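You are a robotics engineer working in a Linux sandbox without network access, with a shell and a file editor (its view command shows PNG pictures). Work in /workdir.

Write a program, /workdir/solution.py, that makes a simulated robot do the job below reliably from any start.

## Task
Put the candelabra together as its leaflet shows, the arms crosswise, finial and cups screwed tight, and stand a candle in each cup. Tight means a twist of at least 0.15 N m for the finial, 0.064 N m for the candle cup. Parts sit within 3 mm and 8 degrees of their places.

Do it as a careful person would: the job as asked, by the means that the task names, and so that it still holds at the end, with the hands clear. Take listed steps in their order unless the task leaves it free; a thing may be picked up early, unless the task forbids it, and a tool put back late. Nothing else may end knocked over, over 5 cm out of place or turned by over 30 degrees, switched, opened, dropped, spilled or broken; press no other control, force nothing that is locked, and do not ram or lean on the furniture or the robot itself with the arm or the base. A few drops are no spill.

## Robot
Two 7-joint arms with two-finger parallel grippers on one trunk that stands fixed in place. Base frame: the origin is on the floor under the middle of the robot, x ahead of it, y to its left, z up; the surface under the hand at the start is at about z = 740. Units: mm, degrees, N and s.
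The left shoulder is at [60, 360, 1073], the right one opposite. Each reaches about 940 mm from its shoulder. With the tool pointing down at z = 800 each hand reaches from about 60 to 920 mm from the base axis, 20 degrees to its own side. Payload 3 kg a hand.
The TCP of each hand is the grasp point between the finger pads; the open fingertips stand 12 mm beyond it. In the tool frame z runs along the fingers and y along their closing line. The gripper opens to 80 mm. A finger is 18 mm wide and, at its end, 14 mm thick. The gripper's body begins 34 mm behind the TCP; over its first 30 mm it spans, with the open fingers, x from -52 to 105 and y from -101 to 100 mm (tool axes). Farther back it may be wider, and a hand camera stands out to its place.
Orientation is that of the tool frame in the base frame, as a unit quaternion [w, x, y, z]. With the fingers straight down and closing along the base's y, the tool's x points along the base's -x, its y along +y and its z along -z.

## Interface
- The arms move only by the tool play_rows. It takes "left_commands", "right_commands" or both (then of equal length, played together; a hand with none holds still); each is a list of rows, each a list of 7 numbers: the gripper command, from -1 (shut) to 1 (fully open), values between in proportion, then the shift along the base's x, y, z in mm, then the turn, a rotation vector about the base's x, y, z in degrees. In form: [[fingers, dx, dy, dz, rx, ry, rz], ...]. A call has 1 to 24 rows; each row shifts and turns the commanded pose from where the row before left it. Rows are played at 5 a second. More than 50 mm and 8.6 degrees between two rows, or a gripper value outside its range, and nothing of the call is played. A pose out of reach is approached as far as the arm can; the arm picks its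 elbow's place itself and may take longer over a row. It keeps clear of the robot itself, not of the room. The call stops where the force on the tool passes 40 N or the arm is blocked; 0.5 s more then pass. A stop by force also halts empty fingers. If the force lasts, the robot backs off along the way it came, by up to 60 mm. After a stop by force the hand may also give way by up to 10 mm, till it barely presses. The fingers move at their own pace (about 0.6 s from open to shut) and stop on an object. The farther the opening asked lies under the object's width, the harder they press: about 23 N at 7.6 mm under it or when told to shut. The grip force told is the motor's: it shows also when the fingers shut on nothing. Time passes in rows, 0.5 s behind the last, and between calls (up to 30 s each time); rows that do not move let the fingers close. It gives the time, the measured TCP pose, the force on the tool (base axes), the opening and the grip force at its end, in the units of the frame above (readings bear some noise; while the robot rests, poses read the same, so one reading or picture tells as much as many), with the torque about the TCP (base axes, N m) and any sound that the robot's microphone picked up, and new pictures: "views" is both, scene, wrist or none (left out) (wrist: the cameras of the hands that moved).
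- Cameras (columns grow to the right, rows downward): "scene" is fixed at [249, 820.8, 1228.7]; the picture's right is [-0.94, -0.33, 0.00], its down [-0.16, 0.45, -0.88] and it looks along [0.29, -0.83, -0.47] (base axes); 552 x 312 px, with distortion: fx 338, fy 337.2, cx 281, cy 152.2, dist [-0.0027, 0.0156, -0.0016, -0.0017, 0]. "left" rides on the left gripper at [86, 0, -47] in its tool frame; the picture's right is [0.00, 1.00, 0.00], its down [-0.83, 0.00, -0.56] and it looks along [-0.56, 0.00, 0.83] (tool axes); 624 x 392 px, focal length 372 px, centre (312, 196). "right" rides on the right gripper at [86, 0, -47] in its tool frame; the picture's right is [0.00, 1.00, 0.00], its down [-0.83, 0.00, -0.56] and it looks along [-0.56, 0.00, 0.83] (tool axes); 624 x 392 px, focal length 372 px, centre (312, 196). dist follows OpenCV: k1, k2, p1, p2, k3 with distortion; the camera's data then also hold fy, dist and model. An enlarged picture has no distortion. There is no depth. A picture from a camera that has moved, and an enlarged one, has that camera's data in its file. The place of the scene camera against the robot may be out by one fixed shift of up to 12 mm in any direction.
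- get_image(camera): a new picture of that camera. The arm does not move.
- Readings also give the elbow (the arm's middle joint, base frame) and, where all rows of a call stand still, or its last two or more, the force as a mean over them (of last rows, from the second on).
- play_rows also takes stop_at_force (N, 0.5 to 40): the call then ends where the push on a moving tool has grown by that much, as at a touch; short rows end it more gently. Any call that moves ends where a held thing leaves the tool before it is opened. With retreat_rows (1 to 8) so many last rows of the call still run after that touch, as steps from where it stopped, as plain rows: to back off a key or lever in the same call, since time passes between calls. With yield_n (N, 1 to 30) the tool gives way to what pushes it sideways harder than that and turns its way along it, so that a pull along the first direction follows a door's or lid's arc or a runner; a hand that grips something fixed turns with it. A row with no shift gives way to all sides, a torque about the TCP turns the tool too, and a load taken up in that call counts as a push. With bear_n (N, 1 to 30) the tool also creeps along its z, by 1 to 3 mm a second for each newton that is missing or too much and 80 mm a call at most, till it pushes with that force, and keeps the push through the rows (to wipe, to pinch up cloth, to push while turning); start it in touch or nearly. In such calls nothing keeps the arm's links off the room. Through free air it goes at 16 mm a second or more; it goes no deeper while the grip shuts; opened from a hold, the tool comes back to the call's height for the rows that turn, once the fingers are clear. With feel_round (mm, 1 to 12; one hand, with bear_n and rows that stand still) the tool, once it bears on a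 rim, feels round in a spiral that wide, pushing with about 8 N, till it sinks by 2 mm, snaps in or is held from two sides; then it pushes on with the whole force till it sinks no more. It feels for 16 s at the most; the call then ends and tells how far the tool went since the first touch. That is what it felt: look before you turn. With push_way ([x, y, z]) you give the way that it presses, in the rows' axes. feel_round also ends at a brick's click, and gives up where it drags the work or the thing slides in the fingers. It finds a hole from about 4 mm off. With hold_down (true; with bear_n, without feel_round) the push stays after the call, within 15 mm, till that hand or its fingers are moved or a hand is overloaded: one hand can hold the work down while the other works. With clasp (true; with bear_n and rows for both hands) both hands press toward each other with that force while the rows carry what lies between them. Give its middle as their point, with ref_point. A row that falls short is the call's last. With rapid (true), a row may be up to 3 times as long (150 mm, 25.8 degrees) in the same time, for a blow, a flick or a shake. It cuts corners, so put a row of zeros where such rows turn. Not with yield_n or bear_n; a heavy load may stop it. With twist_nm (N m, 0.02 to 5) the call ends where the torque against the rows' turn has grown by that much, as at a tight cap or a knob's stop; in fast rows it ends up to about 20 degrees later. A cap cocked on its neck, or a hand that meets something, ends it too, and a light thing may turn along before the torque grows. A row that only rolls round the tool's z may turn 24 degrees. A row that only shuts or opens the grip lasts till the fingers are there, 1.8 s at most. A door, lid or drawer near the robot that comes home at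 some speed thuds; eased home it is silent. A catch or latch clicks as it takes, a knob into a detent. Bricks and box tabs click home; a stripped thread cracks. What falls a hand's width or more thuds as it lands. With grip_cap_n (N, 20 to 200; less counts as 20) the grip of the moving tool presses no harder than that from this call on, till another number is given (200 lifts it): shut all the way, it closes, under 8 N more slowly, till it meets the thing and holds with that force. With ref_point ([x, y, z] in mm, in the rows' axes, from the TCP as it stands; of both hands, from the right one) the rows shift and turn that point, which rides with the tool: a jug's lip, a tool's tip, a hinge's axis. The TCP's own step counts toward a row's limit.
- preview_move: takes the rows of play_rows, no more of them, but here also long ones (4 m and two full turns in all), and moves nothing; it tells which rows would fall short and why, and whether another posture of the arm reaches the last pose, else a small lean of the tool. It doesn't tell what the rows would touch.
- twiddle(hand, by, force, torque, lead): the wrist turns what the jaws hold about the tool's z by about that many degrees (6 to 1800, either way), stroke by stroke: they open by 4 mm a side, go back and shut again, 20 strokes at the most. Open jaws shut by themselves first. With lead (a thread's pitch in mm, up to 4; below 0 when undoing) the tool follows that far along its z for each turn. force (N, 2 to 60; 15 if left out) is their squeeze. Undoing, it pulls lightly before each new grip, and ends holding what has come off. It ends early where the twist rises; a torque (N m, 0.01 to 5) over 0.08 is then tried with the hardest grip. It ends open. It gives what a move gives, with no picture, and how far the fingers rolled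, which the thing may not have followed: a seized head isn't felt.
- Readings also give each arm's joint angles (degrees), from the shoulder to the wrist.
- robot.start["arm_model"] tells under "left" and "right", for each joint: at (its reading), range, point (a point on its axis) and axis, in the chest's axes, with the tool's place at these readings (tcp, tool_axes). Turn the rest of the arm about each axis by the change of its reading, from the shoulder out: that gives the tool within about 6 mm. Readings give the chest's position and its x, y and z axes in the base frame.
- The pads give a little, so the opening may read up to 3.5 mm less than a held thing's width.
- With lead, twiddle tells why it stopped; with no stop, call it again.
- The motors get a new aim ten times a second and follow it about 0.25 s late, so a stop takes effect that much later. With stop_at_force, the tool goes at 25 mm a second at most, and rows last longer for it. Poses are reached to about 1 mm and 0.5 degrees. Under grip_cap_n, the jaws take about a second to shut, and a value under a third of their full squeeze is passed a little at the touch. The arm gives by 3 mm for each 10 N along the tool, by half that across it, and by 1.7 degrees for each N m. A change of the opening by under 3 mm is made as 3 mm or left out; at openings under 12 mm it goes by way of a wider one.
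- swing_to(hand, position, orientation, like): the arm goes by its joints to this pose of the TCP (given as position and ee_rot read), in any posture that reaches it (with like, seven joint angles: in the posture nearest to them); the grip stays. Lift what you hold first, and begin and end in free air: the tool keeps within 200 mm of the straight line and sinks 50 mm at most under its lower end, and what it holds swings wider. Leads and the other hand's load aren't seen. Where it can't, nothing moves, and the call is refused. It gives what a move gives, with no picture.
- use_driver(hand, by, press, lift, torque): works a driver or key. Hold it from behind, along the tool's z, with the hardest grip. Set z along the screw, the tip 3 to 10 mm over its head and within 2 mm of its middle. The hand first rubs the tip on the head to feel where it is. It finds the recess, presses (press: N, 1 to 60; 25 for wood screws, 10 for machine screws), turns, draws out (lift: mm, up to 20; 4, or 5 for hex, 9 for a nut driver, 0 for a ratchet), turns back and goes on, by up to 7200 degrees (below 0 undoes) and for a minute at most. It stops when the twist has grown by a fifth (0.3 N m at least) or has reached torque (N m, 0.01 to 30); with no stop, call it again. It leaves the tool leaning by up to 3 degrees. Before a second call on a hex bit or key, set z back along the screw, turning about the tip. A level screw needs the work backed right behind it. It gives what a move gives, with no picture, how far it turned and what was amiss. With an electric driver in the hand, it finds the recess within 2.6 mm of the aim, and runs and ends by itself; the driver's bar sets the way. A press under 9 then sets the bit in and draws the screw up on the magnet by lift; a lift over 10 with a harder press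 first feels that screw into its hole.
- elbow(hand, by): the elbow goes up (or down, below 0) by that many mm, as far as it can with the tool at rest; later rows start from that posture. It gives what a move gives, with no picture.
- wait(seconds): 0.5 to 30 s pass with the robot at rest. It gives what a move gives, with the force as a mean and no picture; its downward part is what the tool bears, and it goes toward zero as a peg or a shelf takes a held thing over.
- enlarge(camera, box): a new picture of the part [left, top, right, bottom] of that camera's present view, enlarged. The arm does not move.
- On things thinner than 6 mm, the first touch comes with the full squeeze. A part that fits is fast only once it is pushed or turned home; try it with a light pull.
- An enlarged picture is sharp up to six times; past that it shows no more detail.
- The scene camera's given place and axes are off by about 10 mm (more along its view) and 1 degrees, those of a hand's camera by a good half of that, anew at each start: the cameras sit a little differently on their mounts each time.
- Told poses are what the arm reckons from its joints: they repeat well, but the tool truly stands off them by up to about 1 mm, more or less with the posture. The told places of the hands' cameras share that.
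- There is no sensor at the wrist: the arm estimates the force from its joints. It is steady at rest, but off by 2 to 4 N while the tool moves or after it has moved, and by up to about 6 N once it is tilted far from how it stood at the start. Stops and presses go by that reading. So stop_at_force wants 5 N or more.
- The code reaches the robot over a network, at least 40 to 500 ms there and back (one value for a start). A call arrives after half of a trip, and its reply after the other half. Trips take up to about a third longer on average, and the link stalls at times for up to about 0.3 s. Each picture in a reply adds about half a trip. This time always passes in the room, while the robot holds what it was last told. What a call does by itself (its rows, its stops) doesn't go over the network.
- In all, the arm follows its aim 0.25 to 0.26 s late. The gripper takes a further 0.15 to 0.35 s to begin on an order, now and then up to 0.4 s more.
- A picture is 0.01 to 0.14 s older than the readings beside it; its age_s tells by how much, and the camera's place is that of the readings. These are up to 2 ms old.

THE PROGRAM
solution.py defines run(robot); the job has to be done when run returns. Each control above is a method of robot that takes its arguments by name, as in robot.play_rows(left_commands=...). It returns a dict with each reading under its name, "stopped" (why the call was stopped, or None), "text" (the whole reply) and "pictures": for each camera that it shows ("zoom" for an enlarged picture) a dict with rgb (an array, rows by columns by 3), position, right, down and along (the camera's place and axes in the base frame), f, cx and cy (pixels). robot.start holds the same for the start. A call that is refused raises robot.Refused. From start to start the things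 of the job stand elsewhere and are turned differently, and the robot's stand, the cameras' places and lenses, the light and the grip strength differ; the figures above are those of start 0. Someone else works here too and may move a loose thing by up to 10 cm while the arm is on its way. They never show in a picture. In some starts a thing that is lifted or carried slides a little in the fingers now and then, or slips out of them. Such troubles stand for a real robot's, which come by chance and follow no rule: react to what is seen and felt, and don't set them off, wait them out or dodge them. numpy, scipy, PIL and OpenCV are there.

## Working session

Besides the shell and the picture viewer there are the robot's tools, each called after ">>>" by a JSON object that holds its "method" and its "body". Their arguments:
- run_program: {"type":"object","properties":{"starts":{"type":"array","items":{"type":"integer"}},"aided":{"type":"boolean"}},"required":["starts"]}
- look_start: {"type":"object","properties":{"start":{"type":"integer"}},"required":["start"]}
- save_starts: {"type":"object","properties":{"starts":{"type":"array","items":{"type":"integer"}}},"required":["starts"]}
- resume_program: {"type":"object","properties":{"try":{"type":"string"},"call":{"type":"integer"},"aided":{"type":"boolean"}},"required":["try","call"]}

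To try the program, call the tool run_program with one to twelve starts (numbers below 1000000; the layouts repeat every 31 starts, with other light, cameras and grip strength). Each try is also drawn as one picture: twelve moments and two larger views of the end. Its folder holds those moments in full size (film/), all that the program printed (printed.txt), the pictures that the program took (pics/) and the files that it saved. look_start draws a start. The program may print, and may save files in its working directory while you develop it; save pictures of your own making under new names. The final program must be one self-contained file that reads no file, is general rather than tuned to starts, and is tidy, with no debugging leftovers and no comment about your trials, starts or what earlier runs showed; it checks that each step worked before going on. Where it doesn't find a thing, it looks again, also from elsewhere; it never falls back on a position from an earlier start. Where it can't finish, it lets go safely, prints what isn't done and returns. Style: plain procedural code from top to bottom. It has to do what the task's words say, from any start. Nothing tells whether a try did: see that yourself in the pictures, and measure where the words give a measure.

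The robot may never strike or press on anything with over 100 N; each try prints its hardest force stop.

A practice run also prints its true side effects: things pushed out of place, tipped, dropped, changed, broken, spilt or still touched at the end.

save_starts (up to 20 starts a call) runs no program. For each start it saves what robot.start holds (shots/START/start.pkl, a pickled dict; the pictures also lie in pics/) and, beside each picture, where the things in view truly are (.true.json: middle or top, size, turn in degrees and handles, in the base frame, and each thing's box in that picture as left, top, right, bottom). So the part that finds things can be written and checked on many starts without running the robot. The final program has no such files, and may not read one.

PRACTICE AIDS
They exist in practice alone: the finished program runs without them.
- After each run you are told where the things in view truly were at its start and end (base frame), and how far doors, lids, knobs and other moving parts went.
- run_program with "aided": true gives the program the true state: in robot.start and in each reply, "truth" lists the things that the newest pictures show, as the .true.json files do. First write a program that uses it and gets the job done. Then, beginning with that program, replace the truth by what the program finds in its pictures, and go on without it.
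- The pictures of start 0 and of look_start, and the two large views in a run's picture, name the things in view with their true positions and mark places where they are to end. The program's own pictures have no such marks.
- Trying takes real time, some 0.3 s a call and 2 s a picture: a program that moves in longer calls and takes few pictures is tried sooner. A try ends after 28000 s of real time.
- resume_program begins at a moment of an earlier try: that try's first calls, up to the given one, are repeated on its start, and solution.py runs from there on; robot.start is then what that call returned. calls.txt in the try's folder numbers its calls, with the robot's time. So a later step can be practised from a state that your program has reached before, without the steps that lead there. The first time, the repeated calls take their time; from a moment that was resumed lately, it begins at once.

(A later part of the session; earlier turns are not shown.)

```bash
cd /workdir && sed -n 1,520p solution.py
```

```text
"""Assembles the candelabra: bell cover, long arm, bead, short arm, collar, finial, cups, candles.

The hand cameras survey the table, and the parts' shapes are fitted to the edges in their pictures.
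The foot is stood where both hands reach it. Each part is then taken after a close look, lowered onto
its place by touch, screwed tight if it has a thread, and checked. After a setback (a part that has
slipped, was moved or does not go on) the robot looks again and plans anew.

Units are mm and degrees. A pose is a 4 x 4 matrix. A thing's own frame has its origin in the
middle of its underside and z along its axis; an arm runs along its own x.
"""
import cv2
import numpy as np
from scipy import ndimage
from scipy.optimize import least_squares
from scipy.spatial.transform import Rotation

TABLE = 740.0
UP = np.array([0.0, 0.0, 1.0])
HANDS = ("left", "right")

state = {}


# ---------------------------------------------------------------- poses

def turn(vector):
    """The rotation matrix of a rotation vector in degrees."""
    return cv2.Rodrigues(np.radians(np.asarray(vector, float)))[0]


def turn_vector(rotation):
    return np.degrees(Rotation.from_matrix(rotation).as_rotvec())


def make_pose(position, rotation=np.eye(3)):
    pose = np.eye(4)
    pose[:3, :3] = rotation
    pose[:3, 3] = position
    return pose


def inverse(pose):
    return make_pose(-pose[:3, :3].T @ pose[:3, 3], pose[:3, :3].T)


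def apply(pose, points):
    return np.asarray(points, float) @ pose[:3, :3].T + pose[:3, 3]


def shifted(pose, step):
    return make_pose(pose[:3, 3] + step, pose[:3, :3])


def wrap(angle, period=360.0):
    return (angle + period / 2) % period - period / 2


def heading(vector):
    return np.degrees(np.arctan2(vector[1], vector[0]))


def way(angle):
    return np.array([np.cos(np.radians(angle)), np.sin(np.radians(angle)), 0.0])


def angle_between(a, b):
    return np.degrees(np.arccos(np.clip(np.dot(a, b), -1, 1)))


def tool_axes(yaw, pitch=0.0, roll=0.0):
    """Fingers down, the camera looking toward yaw; pitch lifts the fingers that way."""
    return turn([0, 0, yaw]) @ turn([0, -pitch, 0]) @ turn([roll, 0, 0]) @ np.diag([-1.0, 1.0, -1.0])


def tool_yaw(pose):
    return heading(pose[:3, 1]) - 90.0


# ---------------------------------------------------------------- shapes
# A shape is a list of convex pieces, each a set of corner points.

def ring(radius, z, count=40, x=0.0):
    a = (np.arange(count) + 0.5) * 2 * np.pi / count
    return np.stack([x + radius * np.cos(a), radius * np.sin(a), np.full(count, float(z))], 1)


def lathe(*profiles, count=40, x=0.0):
    """Turned pieces, each from a convex list of (radius, height)."""
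    return [np.vstack([ring(r, z, count, x) for r, z in profile]) for profile in profiles]


def block(xs, ys, zs):
    return np.array([[x, y, z] for x in xs for y in ys for z in zs], float)


def arm_shape(span, tube):
    """A hub, and on each side a tube along the points (x, z) and a dish with its stud."""
    pieces = lathe([(14.5, 0), (14.5, 13.2), (13.7, 14)])
    around = ring(4.7, 0, 16)
    for side in (-1, 1):
        pieces += lathe([(9.0, 0), (9.0, 12)], [(22.0, 12), (22.0, DISH_TOP)],
                        [(2.9, DISH_TOP), (2.9, 21), (2.0, 22)], x=side * span)
        hoops = [around[:, [2, 0, 1]] + [side * x, 0, z] for x, z in tube]
        pieces += [np.vstack(pair) for pair in zip(hoops, hoops[1:])]
    return pieces


SPAN = {"long arm": 100.0, "short arm": 64.0}
DISH_TOP = 14.0
SHAPE = {
    "foot": lathe([(64, 0), (64, 16), (60, 20)], count=72),
    "post": (lathe([(7.07, 20), (7.07, 127), (5.7, 128)], count=4)
             + lathe([(2.9, 128), (2.9, 143.8), (2.0, 145)], count=24)),
    "bell cover": lathe([(27.6, 0), (27.6, 3), (22.4, 10), (15.5, 17)], [(15.5, 17), (12.5, 25)],
                        [(12.5, 25), (13.6, 36)]),
    "long arm": arm_shape(100, [(12, 7), (26, 9), (44, 17.5), (52, 19), (62, 17.3), (84, 8.2), (94, 7)]),
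    "bead": lathe([(10.7, 0), (15.3, 5), (18.1, 11), (18.9, 18), (18.1, 25), (15.3, 31), (10.7, 36)]),
    "short arm": arm_shape(64, [(12, 7), (58, 7)]),
    "collar": lathe([(11.8, 0), (15.4, 3.3), (15.4, 9), (11.8, 12.2)]),
    "finial": lathe([(12.2, 0), (12.2, 3.5), (8.7, 9.4)], [(8.7, 9.4), (8.7, 16.4)],
                    [(9.6, 16.4), (13.5, 22.8), (13.5, 35.6), (0.1, 49.3)]),
    "cup": lathe([(12.2, 0), (12.2, 11)], [(17, 11), (20, 13.7), (21.4, 18), (21.7, 37.5), (21.1, 39)]),
    "candle": lathe([(18, 0), (18, 43)]),
    "leaflet": [np.vstack([block((0, 190), (-210, 210), (0, 5)), block((125,), (-210, 210), (262,))])],
}
CORNERS = {kind: np.vstack(pieces) for kind, pieces in SHAPE.items()}
HEIGHT = {kind: corners[:, 2].max() for kind, corners in CORNERS.items()}
RADIUS = {kind: np.hypot(corners[:, 0], corners[:, 1]).max() for kind, corners in CORNERS.items()}
MATERIAL = {"foot": "dark", "bead": "dark", "candle": "wax", "leaflet": "wax"}
COUNT = {"foot": 1, "bell cover": 1, "long arm": 1, "bead": 1, "short arm": 1, "collar": 1, "finial": 1,
         "cup": 4, "candle": 4}
BORE = 7.8

# The tilts at which a part can rest, and the lean from which it falls upright by itself.
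TILTS = {"bell cover": (0, 113), "bead": (0, 90), "collar": (0, 90), "finial": (0, 90), "cup": (0, 57, 90, 180),
         "candle": (0, 90, 180)}
SAFE_LEAN = {"bell cover": 30, "bead": 9, "collar": 40}


def finger_shape(opening, margin):
    inner = opening / 2 - 3 - margin
    return [np.vstack([block((-9 - margin, 9 + margin), (side * inner, side * (opening / 2 + thick + margin)), (z,))
                       for thick, z in ((14, 10.5 + margin), (26, -34))]) for side in (-1, 1)]


def middle(kind, pose):
    return apply(pose, [0, 0, HEIGHT[kind] / 2])


def tilt(pose):
    return angle_between(pose[:3, 2], UP)


def grounded(kind, pose):
    """The pose raised or lowered till the thing touches the table."""
    return shifted(pose, UP * (TABLE - apply(pose, CORNERS["foot" if kind == "post" else kind])[:, 2].min()))


def resting(kind, spot, yaw=0.0, lean=0.0):
    """The pose on the table with the middle over spot, the axis leaning toward yaw."""
    rotation = turn([0, 0, yaw]) @ turn([0, lean, 0])
    return grounded(kind, make_pose([*spot[:2], TABLE] - rotation[:, 2] * HEIGHT[kind] / 2, rotation))


def settled(kind, pose):
    """The pose in which a thing comes to rest when it is let go near the table."""
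    lean = min(TILTS.get(kind, (0,)), key=lambda lean: abs(lean - tilt(pose)))
    return resting(kind, middle(kind, pose), heading(pose[:3, 2] if 0 < lean < 180 else pose[:3, 0]), lean)

# ---------------------------------------------------------------- fitting shapes to pictures

def camera_pose(view):
    return view["tool"] @ state["mount"][view["hand"]]


def project(view, camera, points):
    local = apply(inverse(camera), points)
    return view["f"] * local[..., :2] / np.maximum(local[..., 2:], 1.0) + view["centre"]


def ground_point(view, pixel, z):
    """Where the rays through pixels meet the height z."""
    camera = camera_pose(view)
    rays = (np.asarray(pixel, float) - view["centre"]) / view["f"] @ camera[:3, :2].T + camera[:3, 2]
    return camera[:3, 3] + rays * (z - camera[2, 3]) / np.minimum(rays[..., 2:], -1e-3)


def draw(view, pieces, pose, mask=None):
    """Paints the silhouette of a shape into a mask of the picture's size."""
    if mask is None:
        mask = np.zeros(view["rgb"].shape[:2], np.uint8)
    camera = inverse(pose) @ camera_pose(view)
    for piece in pieces:
        if np.min((piece - camera[:3, 3]) @ camera[:3, 2]) > 8:
            hull = cv2.convexHull(np.rint(project(view, camera, piece) * 16).astype(np.int32))
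            cv2.fillConvexPoly(mask, hull, 1, shift=4)
    return mask


def outline(view, camera, pieces, count):
    """About count points on a shape's silhouette, with their outward normals in the picture.

    The camera's pose and the points are in the shape's own frame.
    """
    starts, ends, hulls = [], [], []
    for piece in pieces:
        if np.min((piece - camera[:3, 3]) @ camera[:3, 2]) > 8:
            flat = project(view, camera, piece)
            order = cv2.convexHull(flat.astype(np.float32), returnPoints=False)[:, 0]
            starts.append(piece[order])
            ends.append(piece[np.roll(order, -1)])
            hulls.append(flat[order])
    if not hulls:
        return np.zeros((0, 3)), np.zeros((0, 2))
    starts, ends = np.vstack(starts), np.vstack(ends)
    sides = project(view, camera, ends) - project(view, camera, starts)
    lengths = np.linalg.norm(sides, axis=1) + 1e-9
    run = np.cumsum(lengths)
    spacing = max(1.0, run[-1] / count)
    marks = np.arange(spacing / 2, run[-1], spacing)
    side = np.searchsorted(run, marks)
    share = 1 - (run[side] - marks) / lengths[side]
    points = starts[side] + (ends[side] - starts[side]) * share[:, None]
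    normals = sides[side][:, ::-1] * [1, -1] / lengths[side, None]
    beyond = project(view, camera, points) + 0.6 * normals
    free = np.ones(len(points), bool)
    for hull in hulls if len(hulls) > 1 else ():
        outward = (np.roll(hull, -1, 0) - hull)[:, ::-1] * [1, -1]
        free &= (beyond @ outward.T - np.sum(hull * outward, 1)).max(1) > 0
    return points[free], normals[free]


def sample(image, pixels):
    pixels = pixels.astype(np.float32)
    return cv2.remap(image, pixels[..., 0], pixels[..., 1], cv2.INTER_LINEAR, borderMode=cv2.BORDER_REPLICATE)


def find_edges(view, material, pixels, normals, reach):
    """Along each normal: how far off the best edge of that material lies, and how clear it is."""
    step = max(0.5, reach / 14)
    half = int(round(max(1.0, step) / step))
    side = 2 * half
    span = int(np.ceil(reach / step))
    offsets = np.arange(-span - side - 1, span + side + 2) * step
    line = pixels[:, None] + offsets[None, :, None] * normals[:, None]
    across = 0.8 * normals[:, None, ::-1] * [1, -1]
    colour = (sample(view["rgb"], line - across) + sample(view["rgb"], line + across)) / 2
    at = np.arange(side, len(offsets) - side)
    inner, outer = colour[:, at - side], colour[:, at + side]
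    contrast = np.log((inner.sum(2) + 25) / (outer.sum(2) + 25))
    if material == "brass":
        signal, clear = colour @ [1, 0, -1], (brassiness(inner) - brassiness(outer)) / 0.2
    elif material == "dark":
        signal, clear = -colour.sum(2), -contrast / 0.3
    else:
        signal, clear = colour.sum(2), contrast / 0.2
    slope = signal[:, at - half] - signal[:, at + half]
    if material == "shaded":
        slope, clear = np.abs(slope), np.abs(clear) * 1.6
    clear = np.clip(clear, 0, 1)
    response = slope * clear * np.exp(-0.5 * (offsets[at] / reach) ** 2)
    peak = (slope[:, 1:-1] >= slope[:, :-2]) & (slope[:, 1:-1] >= slope[:, 2:])
    best = np.argmax(response[:, 1:-1] * peak, 1) + 1
    row = np.arange(len(best))
    a, b, c = slope[row, best - 1], slope[row, best], slope[row, best + 1]
    fine = np.clip(0.5 * (a - c) / np.minimum(a - 2 * b + c, -1e-6), -0.5, 0.5)
    return offsets[at[best]] + fine * step, clear[row, best] * peak[row, best - 1]


def brassiness(colour):
    return (colour[..., 0] - colour[..., 2]) / (colour[..., 0] + colour[..., 2] + 12.0)


def match_outline(view, camera, pieces, material, reach):
    """Outline points of a shape with normals, the pixels where its edges were found, and weights."""
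    points, normals = outline(view, camera, pieces, min(70 + 40 * len(pieces), 600))
    pixels = project(view, camera, points)
    height, width = view["hidden"].shape
    shown = np.all((pixels > 2) & (pixels < [width - 3, height - 3]), 1)
    column, row = np.rint(pixels[shown]).astype(int).T
    shown[shown] = view["hidden"][row, column] == 0
    points, normals, pixels = points[shown], normals[shown], pixels[shown]
    zoom = np.maximum(0.45 * view["f"] / np.linalg.norm(points - camera[:3, 3], axis=1), 1.0)
    offsets, weights = np.zeros(0), np.zeros(0)
    if len(points):
        offsets, weights = find_edges(view, material, pixels, normals * zoom[:, None], reach)
    return {"points": points, "normals": normals, "found": pixels + (offsets * zoom)[:, None] * normals,
            "weights": weights, "zoom": zoom, "shown": shown}


def match_edges(view, kind, pose, reach, extra=()):
    """Matches a thing's outline. Close by, in the hand's shadow, wax and bead may be lighter or darker than the table.

    The bead is nearly a ball, so its black bore is matched too.
    """
    camera = inverse(pose) @ camera_pose(view)
    shaded = kind in ("candle", "bead") and np.linalg.norm(camera[:3, 3]) < 230
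    material = "shaded" if shaded else MATERIAL.get(kind, "brass")
    match = match_outline(view, camera, [*SHAPE[kind], *extra], material, reach)
    face = HEIGHT[kind] * (camera[2, 3] > 0)
    if kind == "bead" and not 0 < camera[2, 3] < face and 3 * abs(camera[2, 3] - face) > np.hypot(*camera[:2, 3]):
        bore = match_outline(view, camera, [ring(BORE, face)], "dark", reach)
        match = {name: np.concatenate([match[name], bore[name]]) for name in match}
    return dict(match, shown=match["shown"].mean() if len(match["shown"]) else 0.0)


def misfit(view, camera, pose, match):
    pixels = project(view, inverse(pose) @ camera, match["points"])
    return np.sum((pixels - match["found"]) * match["normals"], 1) / match["zoom"]


def nudged(pose, change, pivot):
    """The pose shifted by change[:3] and turned by change[3:] about a point of its own."""
    rotation = turn(change[3:]) @ pose[:3, :3]
    return make_pose(apply(pose, pivot) + change[:3] - rotation @ pivot, rotation)


def robust_solve(residuals, weights, slack, offset, scale):
    """The change that best removes the residuals, outliers aside; offset + change is held to slack."""
    free = np.flatnonzero(slack > 0)
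    base = residuals(np.zeros(len(slack)))
    slopes = np.stack([(residuals(0.01 * np.eye(len(slack))[i]) - base) / 0.01 for i in free], 1)
    step = np.zeros(len(free))
    for _ in range(6):
        trust = weights / (1 + ((base + slopes @ step) / scale) ** 2) ** 2
        normal = slopes.T @ (slopes * trust[:, None]) + np.diag(slack[free] ** -2.0)
        step = -np.linalg.solve(normal, slopes.T @ (trust * base) + offset[free] / slack[free] ** 2)
    change = np.zeros(len(slack))
    change[free] = step
    return change


def narrowing(reach):
    return [reach * 0.6 ** i for i in range(9) if reach * 0.6 ** i > 2.0] + [2.0, 2.0]


def fit(views, kind, pose, slack, reach=6.0, extra=()):
    """Fits a thing's pose, with the extra pieces that it carries, to the edges in the views.

    slack tells how far it may shift along and turn about the base's x, y and z; 0 is not at all,
    and None for z keeps it on the table. Returns the pose, the share of its visible outline that
    lies on edges, and the largest share that one view shows.
    """
    on_table = slack[2] is None
    slack, total = np.array([value or 0.0 for value in slack]), np.zeros(6)
    cameras = [camera_pose(view) for view in views]

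    def moved(change):
        result = nudged(pose, change, UP * HEIGHT[kind] / 2)
        return grounded(kind, result) if on_table else result

    def residuals(change):
        result = moved(change)
        return np.concatenate([misfit(v, c, result, m) for v, c, m in zip(views, cameras, matches)])

    for width in narrowing(reach):
        matches = [match_edges(view, kind, pose, width, extra) for view in views]
        weights = np.concatenate([match["weights"] for match in matches])
        shown = max(match["shown"] for match in matches)
        if weights.sum() < 8:
            return pose, 0.0, shown
        change = robust_solve(residuals, weights, slack, total, 0.6 * width)
        errors = residuals(change)
        pose, total = moved(change), total + change
    return pose, float(np.mean((np.abs(errors) < 1.2) & (weights > 0.4))), shown


def table_slack(kind, pose):
    """How a thing that rests on the table can be off."""
    lying = 45 < tilt(pose) < 150
    return [30, 30, None, 0, 0, 20 * (lying or kind in SPAN or kind in ("post", "leaflet"))]


def masked(view, *subjects):
    """The view with the fingers marked as hidden, and all known things that cover or look like the subjects."""
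    hidden = draw(view, finger_shape(view["opening"], state["doubt"]), view["tool"])
    held = state["held"].get(view["hand"])

    def place(thing):
        return view["tool"] @ thing["grip"] if thing is held else thing["pose"]

    def distance(thing):
        return np.linalg.norm(middle(thing["kind"], place(thing)) - camera_pose(view)[:3, 3])

    for thing in state["things"]:
        backdrop = (subjects and MATERIAL.get(subjects[0]["kind"]) != MATERIAL.get(thing["kind"])
                    and (thing["kind"] in ("foot", "leaflet") or distance(thing) > distance(subjects[0])))
        if not backdrop and not among(thing, subjects):
            draw(view, SHAPE[thing["kind"]], place(thing), hidden)
    return dict(view, hidden=cv2.dilate(hidden, np.ones((5, 5), np.uint8)))


def among(thing, things):
    return any(thing is other for other in things)


def in_sight(view, kind, pose):
    pixels = project(view, camera_pose(view), apply(pose, CORNERS[kind][::7]))
    return np.mean(np.all((pixels > 0) & (pixels < view["rgb"].shape[1::-1]), 1)) > 0.3


def calibrate(views, things, reach, shift=8.0, swivel=0.6):
    """Adjusts how the cameras sit on the hands together with the places of the things."""
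    pairs = [(masked(view, thing), i) for view in views for i, thing in enumerate(things)
             if in_sight(view, thing["kind"], thing["pose"])]
    slack = np.concatenate([([shift] * 3 + [swivel] * 3) * 2]
                           + [[value or 0 for value in table_slack(t["kind"], t["pose"])] for t in things])
    total = np.zeros(len(slack))

    def adjusted(change):
        change = change.reshape(-1, 6)
        mounts = {hand: nudged(state["mount"][hand], step, np.zeros(3)) for hand, step in zip(HANDS, change)}
        return mounts, [nudged(thing["pose"], step, np.zeros(3)) if step.any() else thing["pose"]
                        for thing, step in zip(things, change[2:])]

    def residuals(change):
        mounts, poses = adjusted(change)
        return np.concatenate([misfit(view, view["tool"] @ mounts[view["hand"]], poses[i], match)
                               for (view, i), match in zip(pairs, matches)])

    for width in narrowing(reach):
        matches = [match_edges(view, things[i]["kind"], things[i]["pose"], width) for view, i in pairs]
        weights = np.concatenate([match["weights"] for match in matches])
        change = robust_solve(residuals, weights, slack, total, 0.6 * width)
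        state["mount"], poses = adjusted(change)
        total += change
        for thing, pose in zip(things, poses):
            thing["pose"] = pose

# ---------------------------------------------------------------- moving the arms

SHOULDER = {"left": np.array([60.0, 360.0, 1073.0]), "right": np.array([60.0, -360.0, 1073.0])}
SIDE = {"left": 1.0, "right": -1.0}
WRIST_MIDDLE = {"left": -45.0, "right": 45.0}
WRIST_RANGE = 162.0
UPPER_ARM, FOREARM = 326.6, 392.8
NEAREST, FARTHEST = 262.0, 715.5
PARK = {hand: make_pose([440, 420 * SIDE[hand], 1070], tool_axes(-90 * SIDE[hand])) for hand in HANDS}
OTHER = {"left": "right", "right": "left"}


class Setback(Exception):
    """A step went wrong in a way that calls for a new look and a new plan."""


def note(reply):
    state["reply"] = reply
    return reply


def reading(hand, name):
    return state["reply"][f"{hand}_{name}"]


def measured(hand):
    w, x, y, z = reading(hand, "ee_rot")
    return make_pose(reading(hand, "position"), Rotation.from_quat([x, y, z, w]).as_matrix())


def unit(vectors):
    return vectors / np.maximum(np.linalg.norm(vectors, axis=-1, keepdims=True), 1e-9)


def dot(a, b):
    return np.sum(a * b, -1, keepdims=True)


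def posture(hand, poses):
    """The elbow-up posture for each tool pose.

    Returns the reach used, the last joint's angle, the elbow, the ways along the forearm and from
    the wrist to the tool's axis, and how far the wrist is bent down and sideways.
    """
    along = poses[:, :3, 2]
    flange = poses[:, :3, 3] - 207 * along
    radial = unit((flange - SHOULDER[hand]) * [1, 1, 0])
    outward = radial + UP * dot(along, radial)
    for _ in range(6):
        offset = unit(outward - along * dot(outward, along))
        wrist = flange - 88 * offset
        reach = np.linalg.norm(wrist - SHOULDER[hand], axis=1)
        line = (wrist - SHOULDER[hand]) / reach[:, None]
        above = unit(UP - line * line[:, 2:])
        bend = np.arccos(np.clip((reach ** 2 + FOREARM ** 2 - UPPER_ARM ** 2) / (2 * reach * FOREARM), -1, 1))[:, None]
        dip = bend + np.radians(12.1)
        lead, over = line * np.cos(dip) - above * np.sin(dip), line * np.sin(dip) + above * np.cos(dip)
        down = -dot(along, over)
        outward = lead * np.where(down < 0, -1, 1) + 0.1 * over * dot(lead, along)
    last = np.degrees(np.arctan2(-dot(offset, poses[:, :3, 1]), -dot(offset, poses[:, :3, 0])))[:, 0]
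    elbow = wrist - FOREARM * (line * np.cos(bend) - above * np.sin(bend))
    return {"reach": reach, "last": wrap(last - WRIST_MIDDLE[hand]), "elbow": elbow, "lead": lead, "offset": offset,
            "down": down[:, 0], "sideways": np.abs(dot(along, np.cross(line, above)))[:, 0]}


def strain(hand, poses):
    """For each tool pose: 0 if it is easy for the arm, rising to 1 where it is out of reach."""
    arm = posture(hand, poses)
    apart = np.linalg.norm(poses[:, :2, 3] - PARK[OTHER[hand]][:2, 3], axis=1)
    limits = [(arm["reach"] - FARTHEST) / 50, (NEAREST - arm["reach"]) / 40, (np.abs(arm["last"]) - WRIST_RANGE) / 20,
              (-0.35 - arm["down"]) / 0.4, np.minimum(0.2 - arm["down"], arm["sideways"] - 0.15) / 0.15,
              (-250 - SIDE[hand] * poses[:, 1, 3]) / 40, (220 - apart) / 30,
              (state["table"]["right"] + 165 - arm["elbow"][:, 1]) / 25, (arm["elbow"][:, 1] - 520) / 25]
    return np.maximum(np.max(limits, 0) + 1, 0)


def tool_angles(hand, pose):
    """Yaw, pitch and roll of a tool pose, the yaw on the side that the last joint allows."""
    yaw, pitch, roll = Rotation.from_matrix(pose[:3, :3] @ np.diag([-1.0, 1.0, -1.0])).as_euler("ZYX", degrees=True)
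    about = heading(pose[:3, 3] - SHOULDER[hand]) + WRIST_MIDDLE[hand] + posture(hand, pose[None])["last"][0]
    return np.array([about + wrap(yaw - about), -pitch, roll])


def between(hand, start, goal, mm=30.0, degrees=7.5):
    """Evenly spaced poses from start (left out) to goal."""
    first, last = tool_angles(hand, start), tool_angles(hand, goal)
    size = max(np.linalg.norm(goal[:3, 3] - start[:3, 3]) / mm, np.abs(last - first).sum() / degrees)
    return [make_pose(start[:3, 3] + (goal[:3, 3] - start[:3, 3]) * share, tool_axes(*first + (last - first) * share))
            for share in np.linspace(0, 1, int(np.ceil(size - 1e-6)) + 1)[1:]]
```

```bash
cd /workdir && sed -n 520,1000p solution.py
```

```text
def backed(pose, distance):
    """The tool pose drawn back along the fingers."""
    return shifted(pose, -distance * pose[:3, 2])


def play(hand, poses, **options):
    """Moves the tool through the poses. Returns why it was stopped, or None."""
    fingers = state["opening"][hand] / 40 - 1
    for first in range(0, len(poses), 24):
        part = poses[first:first + 24]
        rows = [[float(v) for v in (fingers, *(b[:3, 3] - a[:3, 3]), *turn_vector(b[:3, :3] @ a[:3, :3].T))]
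                for a, b in zip([state["aim"][hand]] + part, part)]
        reply = note(state["robot"].play_rows(**{f"{hand}_commands": rows}, **options))
        stopped = reply["stopped"] or ("out of reach" if "out of reach" in reply["text"] else None)
        state["aim"][hand] = measured(hand) if stopped else part[-1]
        if hand in state["held"] and ("left the tool" in reply["text"] or reading(hand, "grip_width") < 4):
            raise Setback(f"the {state['held'][hand]['kind']} slipped out of the fingers")
        if stopped:
            return stopped
    return None


def joint_pose(hand, joints):
    """The tool's pose at these joint angles."""
    model, pose = state["model"][hand], make_pose(state["reply"]["chest position"])
    for axis, point, change in zip(model["axis"], model["point"], np.subtract(joints, model["at"])):
        rotation = turn(np.multiply(axis, change))
        pose = pose @ make_pose(point - rotation @ point, rotation)
    return pose @ make_pose(model["tcp"], np.transpose(model["tool_axes"]))


def raise_elbow(hand):
    """Brings back an elbow that has wandered sideways, in steps that barely move the tool."""
    pose = state["aim"][hand]
    x, y, z, w = Rotation.from_matrix(pose[:3, :3]).as_quat()
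    lowest, highest = np.transpose(state["model"][hand]["range"])

    def error(angles, third):
        gap = inverse(pose) @ joint_pose(hand, angles)
        return [*gap[:3, 3], *4 * turn_vector(gap[:3, :3]), angles[2] - third]

    for _ in range(3):
        joints = np.array(reading(hand, "joint angles"))
        for share in (0.0, 0.5, 0.75) if abs(joints[2]) > 8 else ():
            goal = least_squares(error, joints, args=(share * joints[2],)).x
            stray = np.linalg.norm(error((joints + goal) / 2, 0)[:6])
            if stray < 5 and np.all((lowest + 4 < goal) & (goal < highest - 4)):
                break
        else:
            return
        try:
            reply = note(state["robot"].swing_to(hand=hand, position=pose[:3, 3].tolist(), orientation=[w, x, y, z],
                                                 like=goal.tolist()))
        except state["robot"].Refused:
            return
        if reply["stopped"]:
            state["aim"][hand] = measured(hand)
            raise Setback(reply["stopped"])
        if abs(reading(hand, "joint angles")[2] - joints[2]) < 2:
            return


def follow(hand, path):
    """Moves the tool along a path through free air. Any swing or turn sends the elbow wandering, so it goes in legs."""
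    poses = [state["aim"][hand]] + path
    swings = np.abs(np.diff([heading(pose[:3, 3] - SHOULDER[hand]) for pose in poses]))
    turns = np.abs(np.diff([tool_angles(hand, pose) for pose in poses], axis=0)) @ [0.3, 0.6, 0.6]
    swept = np.cumsum(swings + turns)
    legs = int(np.ceil(swept[-1] / 25 + 1e-6))
    ends = [int(np.searchsorted(swept, swept[-1] * leg / legs)) + 1 for leg in range(1, legs)] + [len(path)]
    for first, last in zip([0] + ends, ends):
        stopped = play(hand, path[first:last] + path[last - 1:last])
        if stopped:
            raise Setback(stopped)
        raise_elbow(hand)


def glide(hand, goal, mm=25.0):
    """Moves the tool straight to a goal nearby."""
    stopped = play(hand, (between(hand, state["aim"][hand], goal, mm) or [goal]) + [goal])
    if stopped:
        raise Setback(stopped)


def sweep(hand, goal):
    """Moves the tool straight to the goal, high above the table."""
    follow(hand, between(hand, state["aim"][hand], goal, 40) or [goal])


def settle(hand, goal):
    """Brings the tool to the goal nearby and takes out what the arm falls short."""
    glide(hand, goal, 10)
    for _ in range(2):
        error = goal[:3, 3] - measured(hand)[:3, 3]
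        if 0.25 < np.linalg.norm(error) < 4:
            play(hand, [shifted(state["aim"][hand], error)] * 2)


def feel(hand, step, mm=3.0, force=7.0):
    """Shifts the tool slowly by step, stopping at a touch. Returns how much of the way is left."""
    start = measured(hand)[:3, 3]
    goal = shifted(state["aim"][hand], step)
    play(hand, between(hand, state["aim"][hand], goal, mm) + [goal], stop_at_force=force)
    return np.dot(start + step - measured(hand)[:3, 3], unit(step))


def set_fingers(hand, opening):
    state["opening"][hand] = opening
    play(hand, [state["aim"][hand]])
    return reading(hand, "grip_width")


def make_view(hand, picture):
    """A hand camera's picture. Its pose is reckoned from the tool's, as that is what the arm is steered by."""
    rgb = np.asarray(picture["rgb"], np.float32)
    if hand not in state["mount"]:
        axes = Rotation.from_matrix(np.transpose([picture["right"], picture["down"], picture["along"]])).as_matrix()
        state["mount"][hand] = inverse(measured(hand)) @ make_pose(picture["position"], axes)
        state["gain"][hand] = 100 / np.median(rgb[:280].reshape(-1, 3), 0)
    return {"hand": hand, "tool": measured(hand), "opening": reading(hand, "grip_width"), "f": picture["f"],
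            "rgb": rgb * state["gain"][hand], "centre": np.array([picture["cx"], picture["cy"]]) - 0.5}


def look(hand):
    note(state["robot"].wait(seconds=0.5))
    return make_view(hand, state["robot"].get_image(camera=hand)["pictures"][hand])


# ---------------------------------------------------------------- finding things

def least_support(kind):
    """The share of a thing's outline that has to lie on edges for it to be believed."""
    return {"brass": 0.55, "dark": 0.45, "wax": 0.38}[MATERIAL.get(kind, "brass")]


def from_above(view, image, xs, ys, z):
    """An image laid onto the plane at height z, rows along x; NaN where that is not shown."""
    grid = np.stack([*np.meshgrid(xs, ys, indexing="ij"), np.full((len(xs), len(ys)), z)], -1)
    pixels = project(view, camera_pose(view), grid)
    shown = np.all((pixels > 0) & (pixels < np.subtract(image.shape[1::-1], 1)), -1)
    flat = sample(image, pixels)
    flat[~shown | (sample(view["hidden"], pixels) > 0)] = np.nan
    return flat


def find_room(views):
    """Notes the table's edges, where it meets the bluer wall and floor, and the leaflet."""
    xs, ys = np.arange(200.0, 1100.0, 4), np.arange(-800.0, 800.0, 4)
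    views = [masked(view) for view in views]
    layers = np.ma.masked_invalid([from_above(view, view["rgb"], xs, ys, TABLE) for view in views])
    top = np.ma.median(layers, axis=0)
    light = np.ma.log(top.mean(2) + 5)
    plain = (np.ma.where((brassiness(top) > -0.06) & (light > 3.4), 1.0, -1.0)).filled(0)
    across = np.cumsum(plain[(xs > 400) & (xs < 740)].sum(0))
    along = np.cumsum(plain[:, np.abs(ys) < 350].sum(1)[xs < 500][::-1])
    state["table"] = {"right": ys[np.argmin(across)], "left": ys[np.argmax(across)],
                      "front": xs[xs < 500][::-1][np.argmax(along)]}
    white = (light > np.ma.median(light) + 0.25).filled(False).astype(float)
    band = ndimage.uniform_filter(white, (6, 105))
    rise = (np.roll(band, -3, 0) - np.roll(band, 3, 0)) * (np.abs(ys) < 300)
    row, column = np.unravel_index(np.argmax(rise[10:-10]), rise[10:-10].shape)
    if rise[row + 10, column] > 0.4:
        pose = make_pose([xs[row + 10], ys[column], TABLE])
        state["things"].append({"kind": "leaflet", "fixed": True,
                                "pose": fit(views, "leaflet", pose, table_slack("leaflet", pose), 12)[0]})


def on_table(spot, margin=0.0):
    table = state["table"]
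    for thing in state["things"]:
        if thing["kind"] == "leaflet":
            depth, across, _ = apply(inverse(thing["pose"]), [*spot[:2], TABLE])
            if depth > -margin - 10 and abs(across) < 220 + margin:
                return False
    return min(spot[0] - table["front"], 1050 - spot[0], spot[1] - table["right"], table["left"] - spot[1]) > margin


def rests(kind, yaw, upset):
    """The ways a thing may rest, as (yaw, lean); all but the finial stand upright unless upset."""
    leans = TILTS.get(kind, (0,)) if upset or kind == "finial" else (0,)
    return [(yaw + step, lean) for lean in leans for step in (range(0, 360, 45) if 0 < lean < 180 else (0,))]


def brass_guesses(view, kinds, upset):
    """For each patch of brass, the kinds and poses whose silhouettes cover it best."""
    shown = view["hidden"] == 0
    smooth = cv2.GaussianBlur(view["rgb"], (0, 0), 0.8)
    brass = brassiness(smooth) > np.where(smooth[..., 0] > 190, 0.13, 0.24)
    brass = ndimage.binary_fill_holes(cv2.morphologyEx(brass.astype(np.uint8), cv2.MORPH_CLOSE, np.ones((3, 3))))
    labels, _ = ndimage.label(brass & shown)
    guesses = []
    for label in np.flatnonzero(np.bincount(labels.ravel())[1:] > 90) + 1:
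        patch = labels == label
        spots = ground_point(view, np.argwhere(patch)[:, ::-1], TABLE + 14)[:, :2]
        centre = spots.mean(0)
        if not on_table(centre, -20):
            continue
        spread, axes = np.linalg.eigh(np.cov(spots.T))
        tried = []
        for kind in kinds:
            if (kind in SPAN) != (spread[1] > 36 ** 2):
                continue
            for yaw, lean in rests(kind, heading(axes[:, 1]), upset):
                pose = resting(kind, centre, yaw, lean)
                for _ in range(2):
                    cover = (draw(view, SHAPE[kind], pose) > 0) & shown
                    overlap = np.count_nonzero(cover & patch) / np.count_nonzero(cover | patch)
                    if overlap < 0.2:
                        break
                    drawn = ground_point(view, np.argwhere(cover)[:, ::-1], TABLE + 14)[:, :2]
                    pose = shifted(pose, [*centre - drawn.mean(0), 0])
                tried.append((overlap, kind, pose))
        tried.sort(key=lambda entry: -entry[0])
        guesses += [(kind, pose) for overlap, kind, pose in tried[:3] if overlap > max(0.5, tried[0][0] - 0.08)]
    return guesses


def blob_contrast(flat, radius):
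    """How much higher a map is within a radius of each place than round it."""
    known, flat = np.isfinite(flat).astype(np.float32), np.nan_to_num(flat)
    weights = [cv2.GaussianBlur(known, (0, 0), share * radius) for share in (0.55, 1.2)]
    inner, outer = (cv2.GaussianBlur(flat, (0, 0), share * radius) / (weight + 1e-4)
                    for share, weight in zip((0.55, 1.2), weights))
    return (inner - outer) * (weights[0] > 0.4)


def rim_contrast(flat, radius):
    """How much of a circle round each place runs along an edge where the map falls outward."""
    slopes = np.nan_to_num(np.gradient(ndimage.uniform_filter(np.nan_to_num(flat), 2) + 0 * flat))
    slopes /= np.hypot(*slopes) + 0.04
    offsets = np.mgrid[-radius - 4:radius + 5, -radius - 4:radius + 5]
    distance = np.hypot(*offsets) + 1e-6
    band = np.exp(-0.5 * (distance - radius) ** 2)
    kernels = offsets / distance * band / band.sum()
    return -sum(cv2.filter2D(slope, -1, kernel) for slope, kernel in zip(slopes, kernels))


def plain_guesses(view, kind, upset):
    """Places that are lighter (for wax) or darker than their surroundings at the thing's size."""
    step = 3.0
    xs, ys = np.arange(240.0, 1040.0, step), np.arange(-720.0, 640.0, step)
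    light = np.log(view["rgb"].mean(2) + 8) * (1 if kind == "candle" else -1)
    light[brassiness(view["rgb"]) > 0.24] = np.nan
    flat = from_above(view, light, xs, ys, TABLE + {"foot": 12, "bead": 20, "candle": 40}[kind])
    radius = RADIUS[kind] / step
    contrast = rim_contrast(flat, round(radius)) if kind == "foot" else blob_contrast(flat, radius)
    peaks = np.argwhere((contrast > 0.05) & (contrast == ndimage.maximum_filter(contrast, int(1.6 * radius))))
    peaks = sorted(peaks, key=lambda peak: -contrast[tuple(peak)])
    spots = [(xs[i], ys[j]) for i, j in peaks if on_table((xs[i], ys[j]))]
    return [(kind, resting(kind, spot, yaw, lean)) for spot in spots[:COUNT[kind] + 4]
            for yaw, lean in rests(kind, 0, upset) if yaw < 180 and lean < 180]


def same_place(kind, pose, other_kind, other_pose):
    limit = 30 if kind in SPAN or other_kind in SPAN else 0.75 * (RADIUS[kind] + RADIUS[other_kind])
    return np.linalg.norm((middle(kind, pose) - middle(other_kind, other_pose))[:2]) < limit


def same_rest(kind, pose, other, mm, degrees=25):
    apart = np.linalg.norm(middle(kind, pose) - middle(kind, other))
    return apart < mm and angle_between(pose[:3, 2], other[:3, 2]) <= degrees


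def agreement(views, kind, pose, reach):
    """How well the views, each fitted by itself, bear a thing out; also the best of those fits."""
    fits = [fit([view], kind, pose, table_slack(kind, pose), reach) for view in views if in_sight(view, kind, pose)]
    votes = [shown * (support - least_support(kind)) for _, support, shown in fits]
    return (sum(votes), fits[np.argmax(votes)][0]) if fits else (0.0, pose)


def search(views, wanted, upset, least=0.1):
    """Looks for things that are not known yet; wanted tells how many of each kind. Returns those found."""
    views = [masked(view) for view in views]
    sightings = []
    for view in views:
        guesses = brass_guesses(view, [kind for kind in wanted if kind not in MATERIAL], upset)
        guesses += [guess for kind in wanted if kind in MATERIAL for guess in plain_guesses(view, kind, upset)]
        for kind, pose in guesses:
            pose, support, shown = fit([view], kind, pose, table_slack(kind, pose), 14 if kind == "foot" else 9)
            if support > least_support(kind) and shown > 0.4 and on_table(middle(kind, pose), -10):
                sightings.append((support * shown, kind, pose))
    candidates = []
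    for _, kind, pose in sorted(sightings, key=lambda entry: -entry[0]):
        mm = min(1.5 * RADIUS[kind], 30)
        if not any(other == kind and same_rest(kind, pose, at, mm) for _, at, other in candidates):
            candidates.append((*agreement(views, kind, pose, 3 + state["doubt"]), kind))
    found = []
    candidates = [(score * (0.6 if kind in MATERIAL and tilt(pose) > 20 else 1), pose, kind)
                  for score, pose, kind in candidates
                  if not any(other == kind and same_rest(kind, pose, *mirage) for other, *mirage in state["mirages"])]
    for score, pose, kind in sorted(candidates, key=lambda entry: -entry[0]):
        taken = any(same_place(kind, pose, thing["kind"], thing["pose"]) for thing in found + state["things"]
                    if thing["kind"] != "leaflet")
        if score > least and not taken and sum(thing["kind"] == kind for thing in found) < wanted[kind]:
            found.append({"kind": kind, "pose": pose, "fixed": False})
    return found


# ---------------------------------------------------------------- keeping clear
# The hand is a set of spheres (x, y, z, radius). What it could hit is a set of upright prisms
# (x, y, angle, half length, half width, rounding, top).

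def spheres(radius, xs, ys, zs):
    points = block(xs, ys, zs)
    return np.column_stack([points, np.full(len(points), radius)])


BODY = np.vstack([spheres(10, (-14, 0, 14), np.linspace(-91, 91, 15), (-44,)),
                  spheres(27, (0,), np.linspace(-74, 74, 7), (-70,)),
                  spheres(10, (-14, 14), (-92, 92), (-62, -80)),
                  spheres(12, (0,), (-90, -65, 65, 90), (-104,)),
                  spheres(6, (-46, -34), (-13, 0, 13), (-53, -81)),
                  spheres(5, (94,), (-10, 0, 10), (-56,)), spheres(18, (91,), (0,), (-69,)),
                  spheres(5, (104,), (-10, 10), (-71,)), spheres(10, (65,), (0,), (-82,)),
                  spheres(24, (-47,), (-47, 47), (-122,)), spheres(48, (0,), (0,), (-140, -175, -210, -250))])


def wrist_spheres(hand, poses):
    """Wrist and forearm with the bulge on their inner side, also as a wandering elbow would swing them."""
    arm, along = posture(hand, poses), poses[:, :3, 2]
    swing = np.radians(22 + 90 * np.minimum(arm["sideways"], 0.45) * (arm["down"] < 0.6))[:, None]
    centres = []
    for angle in (-swing, 0, swing):
        offset = arm["offset"] * np.cos(angle) + np.cross(along, arm["offset"]) * np.sin(angle)
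        wrist = poses[:, :3, 3] - 207 * along - 88 * offset
        bulge = wrist - 75 * SIDE[hand] * np.cross(offset, along)
        centres += [wrist, (wrist + bulge) / 2, bulge, bulge - 90 * arm["lead"], wrist - 130 * arm["lead"] - 30 * UP]
    return np.stack(centres, 1), [56, 56, 56, 48, 60] * 3


def arm_spheres(hand, poses, opening, load=None):
    """The spheres of fingers, hand, wrist and a held thing (its kind and its pose in the tool) for each pose."""
    local = [spheres(4, (-5, 5), (side * (opening / 2 + 4), side * (opening / 2 + thick - 4)), (z,))
             for side in (-1, 1) for z, thick in ((8, 14), (-2, 15), (-12, 19), (-22, 25), (-30, 26))] + [BODY]
    if load is not None:
        corners = CORNERS["foot" if load[0] == "post" else load[0]][::5]
        points = apply(load[1], np.vstack([corners, corners * [0.55, 0.55, 1]]))
        local.append(np.column_stack([points, np.ones(len(points))]))
    local = np.vstack(local)
    centres = np.einsum("nij,sj->nsi", poses[:, :3, :3], local[:, :3]) + poses[:, None, :3, 3]
    wrist, radii = wrist_spheres(hand, poses)
    return np.concatenate([centres, wrist], 1), np.concatenate([local[:, 3], radii])


def prisms_of(kind, pose):
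    if kind == "leaflet":
        pieces = [block((0.46 * low, 195), (-212, 212), (low + 14,)) for low in range(0, 266, 14)]
    else:
        pieces = SHAPE[kind]
    rows = []
    for piece in pieces:
        points = apply(pose, piece).astype(np.float32)
        centre, radius = cv2.minEnclosingCircle(points[:, :2].copy())
        box_centre, (length, width), angle = cv2.minAreaRect(points[:, :2].copy())
        if np.pi * radius ** 2 < length * width:
            rows.append((*centre, 0, 0, 0, radius, points[:, 2].max()))
        else:
            rows.append((*box_centre, angle, length / 2, width / 2, 0, points[:, 2].max()))
    return rows


def obstacles(without=(), planned=()):
    """The wall at the table's right, whatever stands beyond its left edge, and the things on it."""
    table = state["table"]
    rows = [(600, table["right"] - 496, 0, 900, 500, 0, 3000), (1150, table["left"] + 520, 0, 400, 500, 0, 1300),
            (600, table["left"] + 520, 0, 900, 500, 0, TABLE + 20)]
    skipped = [id(thing) for thing in [*without, *state["held"].values()]]
    skipped += [id(thing) for thing in things_of("foot") if id(thing.get("on")) in skipped]
    for thing in [*state["things"], *planned]:
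        if id(thing) not in skipped:
            rows += prisms_of(thing["kind"], thing["pose"])
            if thing.get("lost"):
                rows.append((*thing["pose"][:2, 3], 0, 0, 0, 170, TABLE + 185))
    return np.array(rows, float)


def side_gaps(points, prisms):
    """The level distance from each point to each prism."""
    dx, dy = points[..., 0, None] - prisms[:, 0], points[..., 1, None] - prisms[:, 1]
    cos, sin = np.cos(np.radians(prisms[:, 2])), np.sin(np.radians(prisms[:, 2]))
    along = np.maximum(np.abs(dx * cos + dy * sin) - prisms[:, 3], 0)
    across = np.maximum(np.abs(dy * cos - dx * sin) - prisms[:, 4], 0)
    return np.maximum(np.hypot(along, across) - prisms[:, 5], 0)


def near(prisms, pose):
    return prisms[side_gaps(pose[:3, 3], prisms) < (240 if pose[2, 2] < -0.99 else 480)]


def clearance(hand, poses, opening, prisms):
    """For each tool pose, how far hand and wrist stay from the prisms and the table, up to 12."""
    result = []
    for pose, centres, radii in ((pose, *arm_spheres(hand, pose[None], opening)) for pose in poses):
        close = near(prisms, pose)
        gaps = np.hypot(side_gaps(centres[0], close), np.maximum(centres[0, :, 2, None] - close[:, 6], 0))
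        floor = centres[0, :, 2] - TABLE + np.where(radii == 4, 10.5, 4.0)
        result.append(min(np.min(np.minimum(gaps.min(1, initial=99), floor) - radii), 12.0))
    return np.array(result)


def lowest_heights(hand, poses, opening, load, prisms, margin):
    """For each tool pose, the least height at which it keeps the margin from everything, and from a stray part."""
    centres, radii = arm_spheres(hand, poses, opening, load)
    heights = []
    for pose, points in zip(poses, centres):
        close = near(prisms, pose)
        room = (radii[:, None] + margin) ** 2 - side_gaps(points, close) ** 2
        lifts = np.where(room > 0, close[:, 6] + np.sqrt(np.abs(room)) - points[:, 2, None], -np.inf)
        over_strays = np.max(TABLE + HEIGHT["candle"] + margin + radii - points[:, 2])
        heights.append(pose[2, 3] + lifts.max(initial=over_strays))
    return np.array(heights)


def held_load(hand):
    thing = state["held"].get(hand)
    return thing and (thing["kind"], thing["grip"])


def detours(hand, start, goal):
    """Lists of stops from start to goal: straight, or with the turning done at one spot.

    Turning a slanted tool sends the elbow wandering, so that comes last and at a price.
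    """
    half_way = (start[:3, 3] + goal[:3, 3]) / 2
    spots = (half_way, start[:3, 3], goal[:3, 3], [560, 230 * SIDE[hand], half_way[2]], [600, 0, half_way[2]])

    def turning(first, last):
        return [[start, make_pose(spot, first), make_pose(spot, last), goal] for spot in spots]

    plain = [[start, goal]] + turning(start[:3, :3], goal[:3, :3])
    if max(start[2, 2], goal[2, 2]) < -0.99:
        return [(0, stops) for stops in plain]
    price = 2 * abs(tool_angles(hand, start)[0] - tool_angles(hand, goal)[0])
    upright = turning(tool_axes(tool_yaw(start)), tool_axes(tool_yaw(goal)))
    return sorted([(price, stops) for stops in plain] + [(40, stops) for stops in upright], key=lambda entry: entry[0])


def route(hand, start, goal, opening, load):
    """Tool poses from start to goal that rise over what is in the way, or None.

    They strain the arm little more, and come no nearer to a wall, than start or goal do.
    """
    prisms, ends = obstacles(), np.array([start, goal])
    centres, radii = arm_spheres(hand, ends, opening, load)
    gaps = np.min(side_gaps(centres, prisms) - radii[:, None], (0, 1))
    prisms[:, 5] += np.minimum(gaps - 24, 0) * (prisms[:, 6] > 1250)
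    easy = max(1.1, strain(hand, ends).max() + 0.05)
    best_cost, best = np.inf, None
    for price, stops in detours(hand, start, goal):
        poses = np.array([start] + [pose for a, b in zip(stops, stops[1:]) for pose in between(hand, a, b, 16, 4)])
        heights = np.maximum(lowest_heights(hand, poses, opening, load, prisms, 18), min(start[2, 3], goal[2, 3]))
        heights = ndimage.maximum_filter1d(heights, 3, mode="nearest")
        steps = np.arange(len(poses))
        tops = np.concatenate([heights, [start[2, 3], goal[2, 3]]])
        heights = np.max(tops - 12.0 * np.abs(steps[:, None] - np.concatenate([steps, steps[[0, -1]]])), 1)
        poses[:, 2, 3] = np.minimum(np.maximum.accumulate(heights), np.maximum.accumulate(heights[::-1])[::-1])
        rise, effort = heights.max() - max(start[2, 3], goal[2, 3]), strain(hand, poses).max()
        cost = price + rise + 2 * len(poses) + 1000 * max(effort - easy, 0)
        if heights.max() < 1200 and effort < easy + 0.15 and cost < best_cost:
            best_cost, best = cost, poses
            if rise < 130 and effort < easy:
                break
    if best is None:
        return None
    path = list(best[2:-1:2]) + [best[-1]]
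    if best[0][2, 3] > start[2, 3] + 1:
        path = between(hand, start, best[0]) + [best[0]] + path
    if best[-1][2, 3] > goal[2, 3] + 1:
        path = path + [best[-1]] + between(hand, best[-1], goal)
    return path + [goal] * (not np.allclose(path[-1], goal))


def accessible(hand, pose, opening):
    """Whether the empty hand can get from its rest to the start of this grasp, and so also away from it."""
    return route(hand, PARK[hand], backed(pose, HOVER), opening, None) is not None


def travel(hand, goal, opening=None):
    """Takes the tool to the goal, after the other hand has gone out of the way."""
    if goal is not PARK[hand] and not parked(OTHER[hand]):
```

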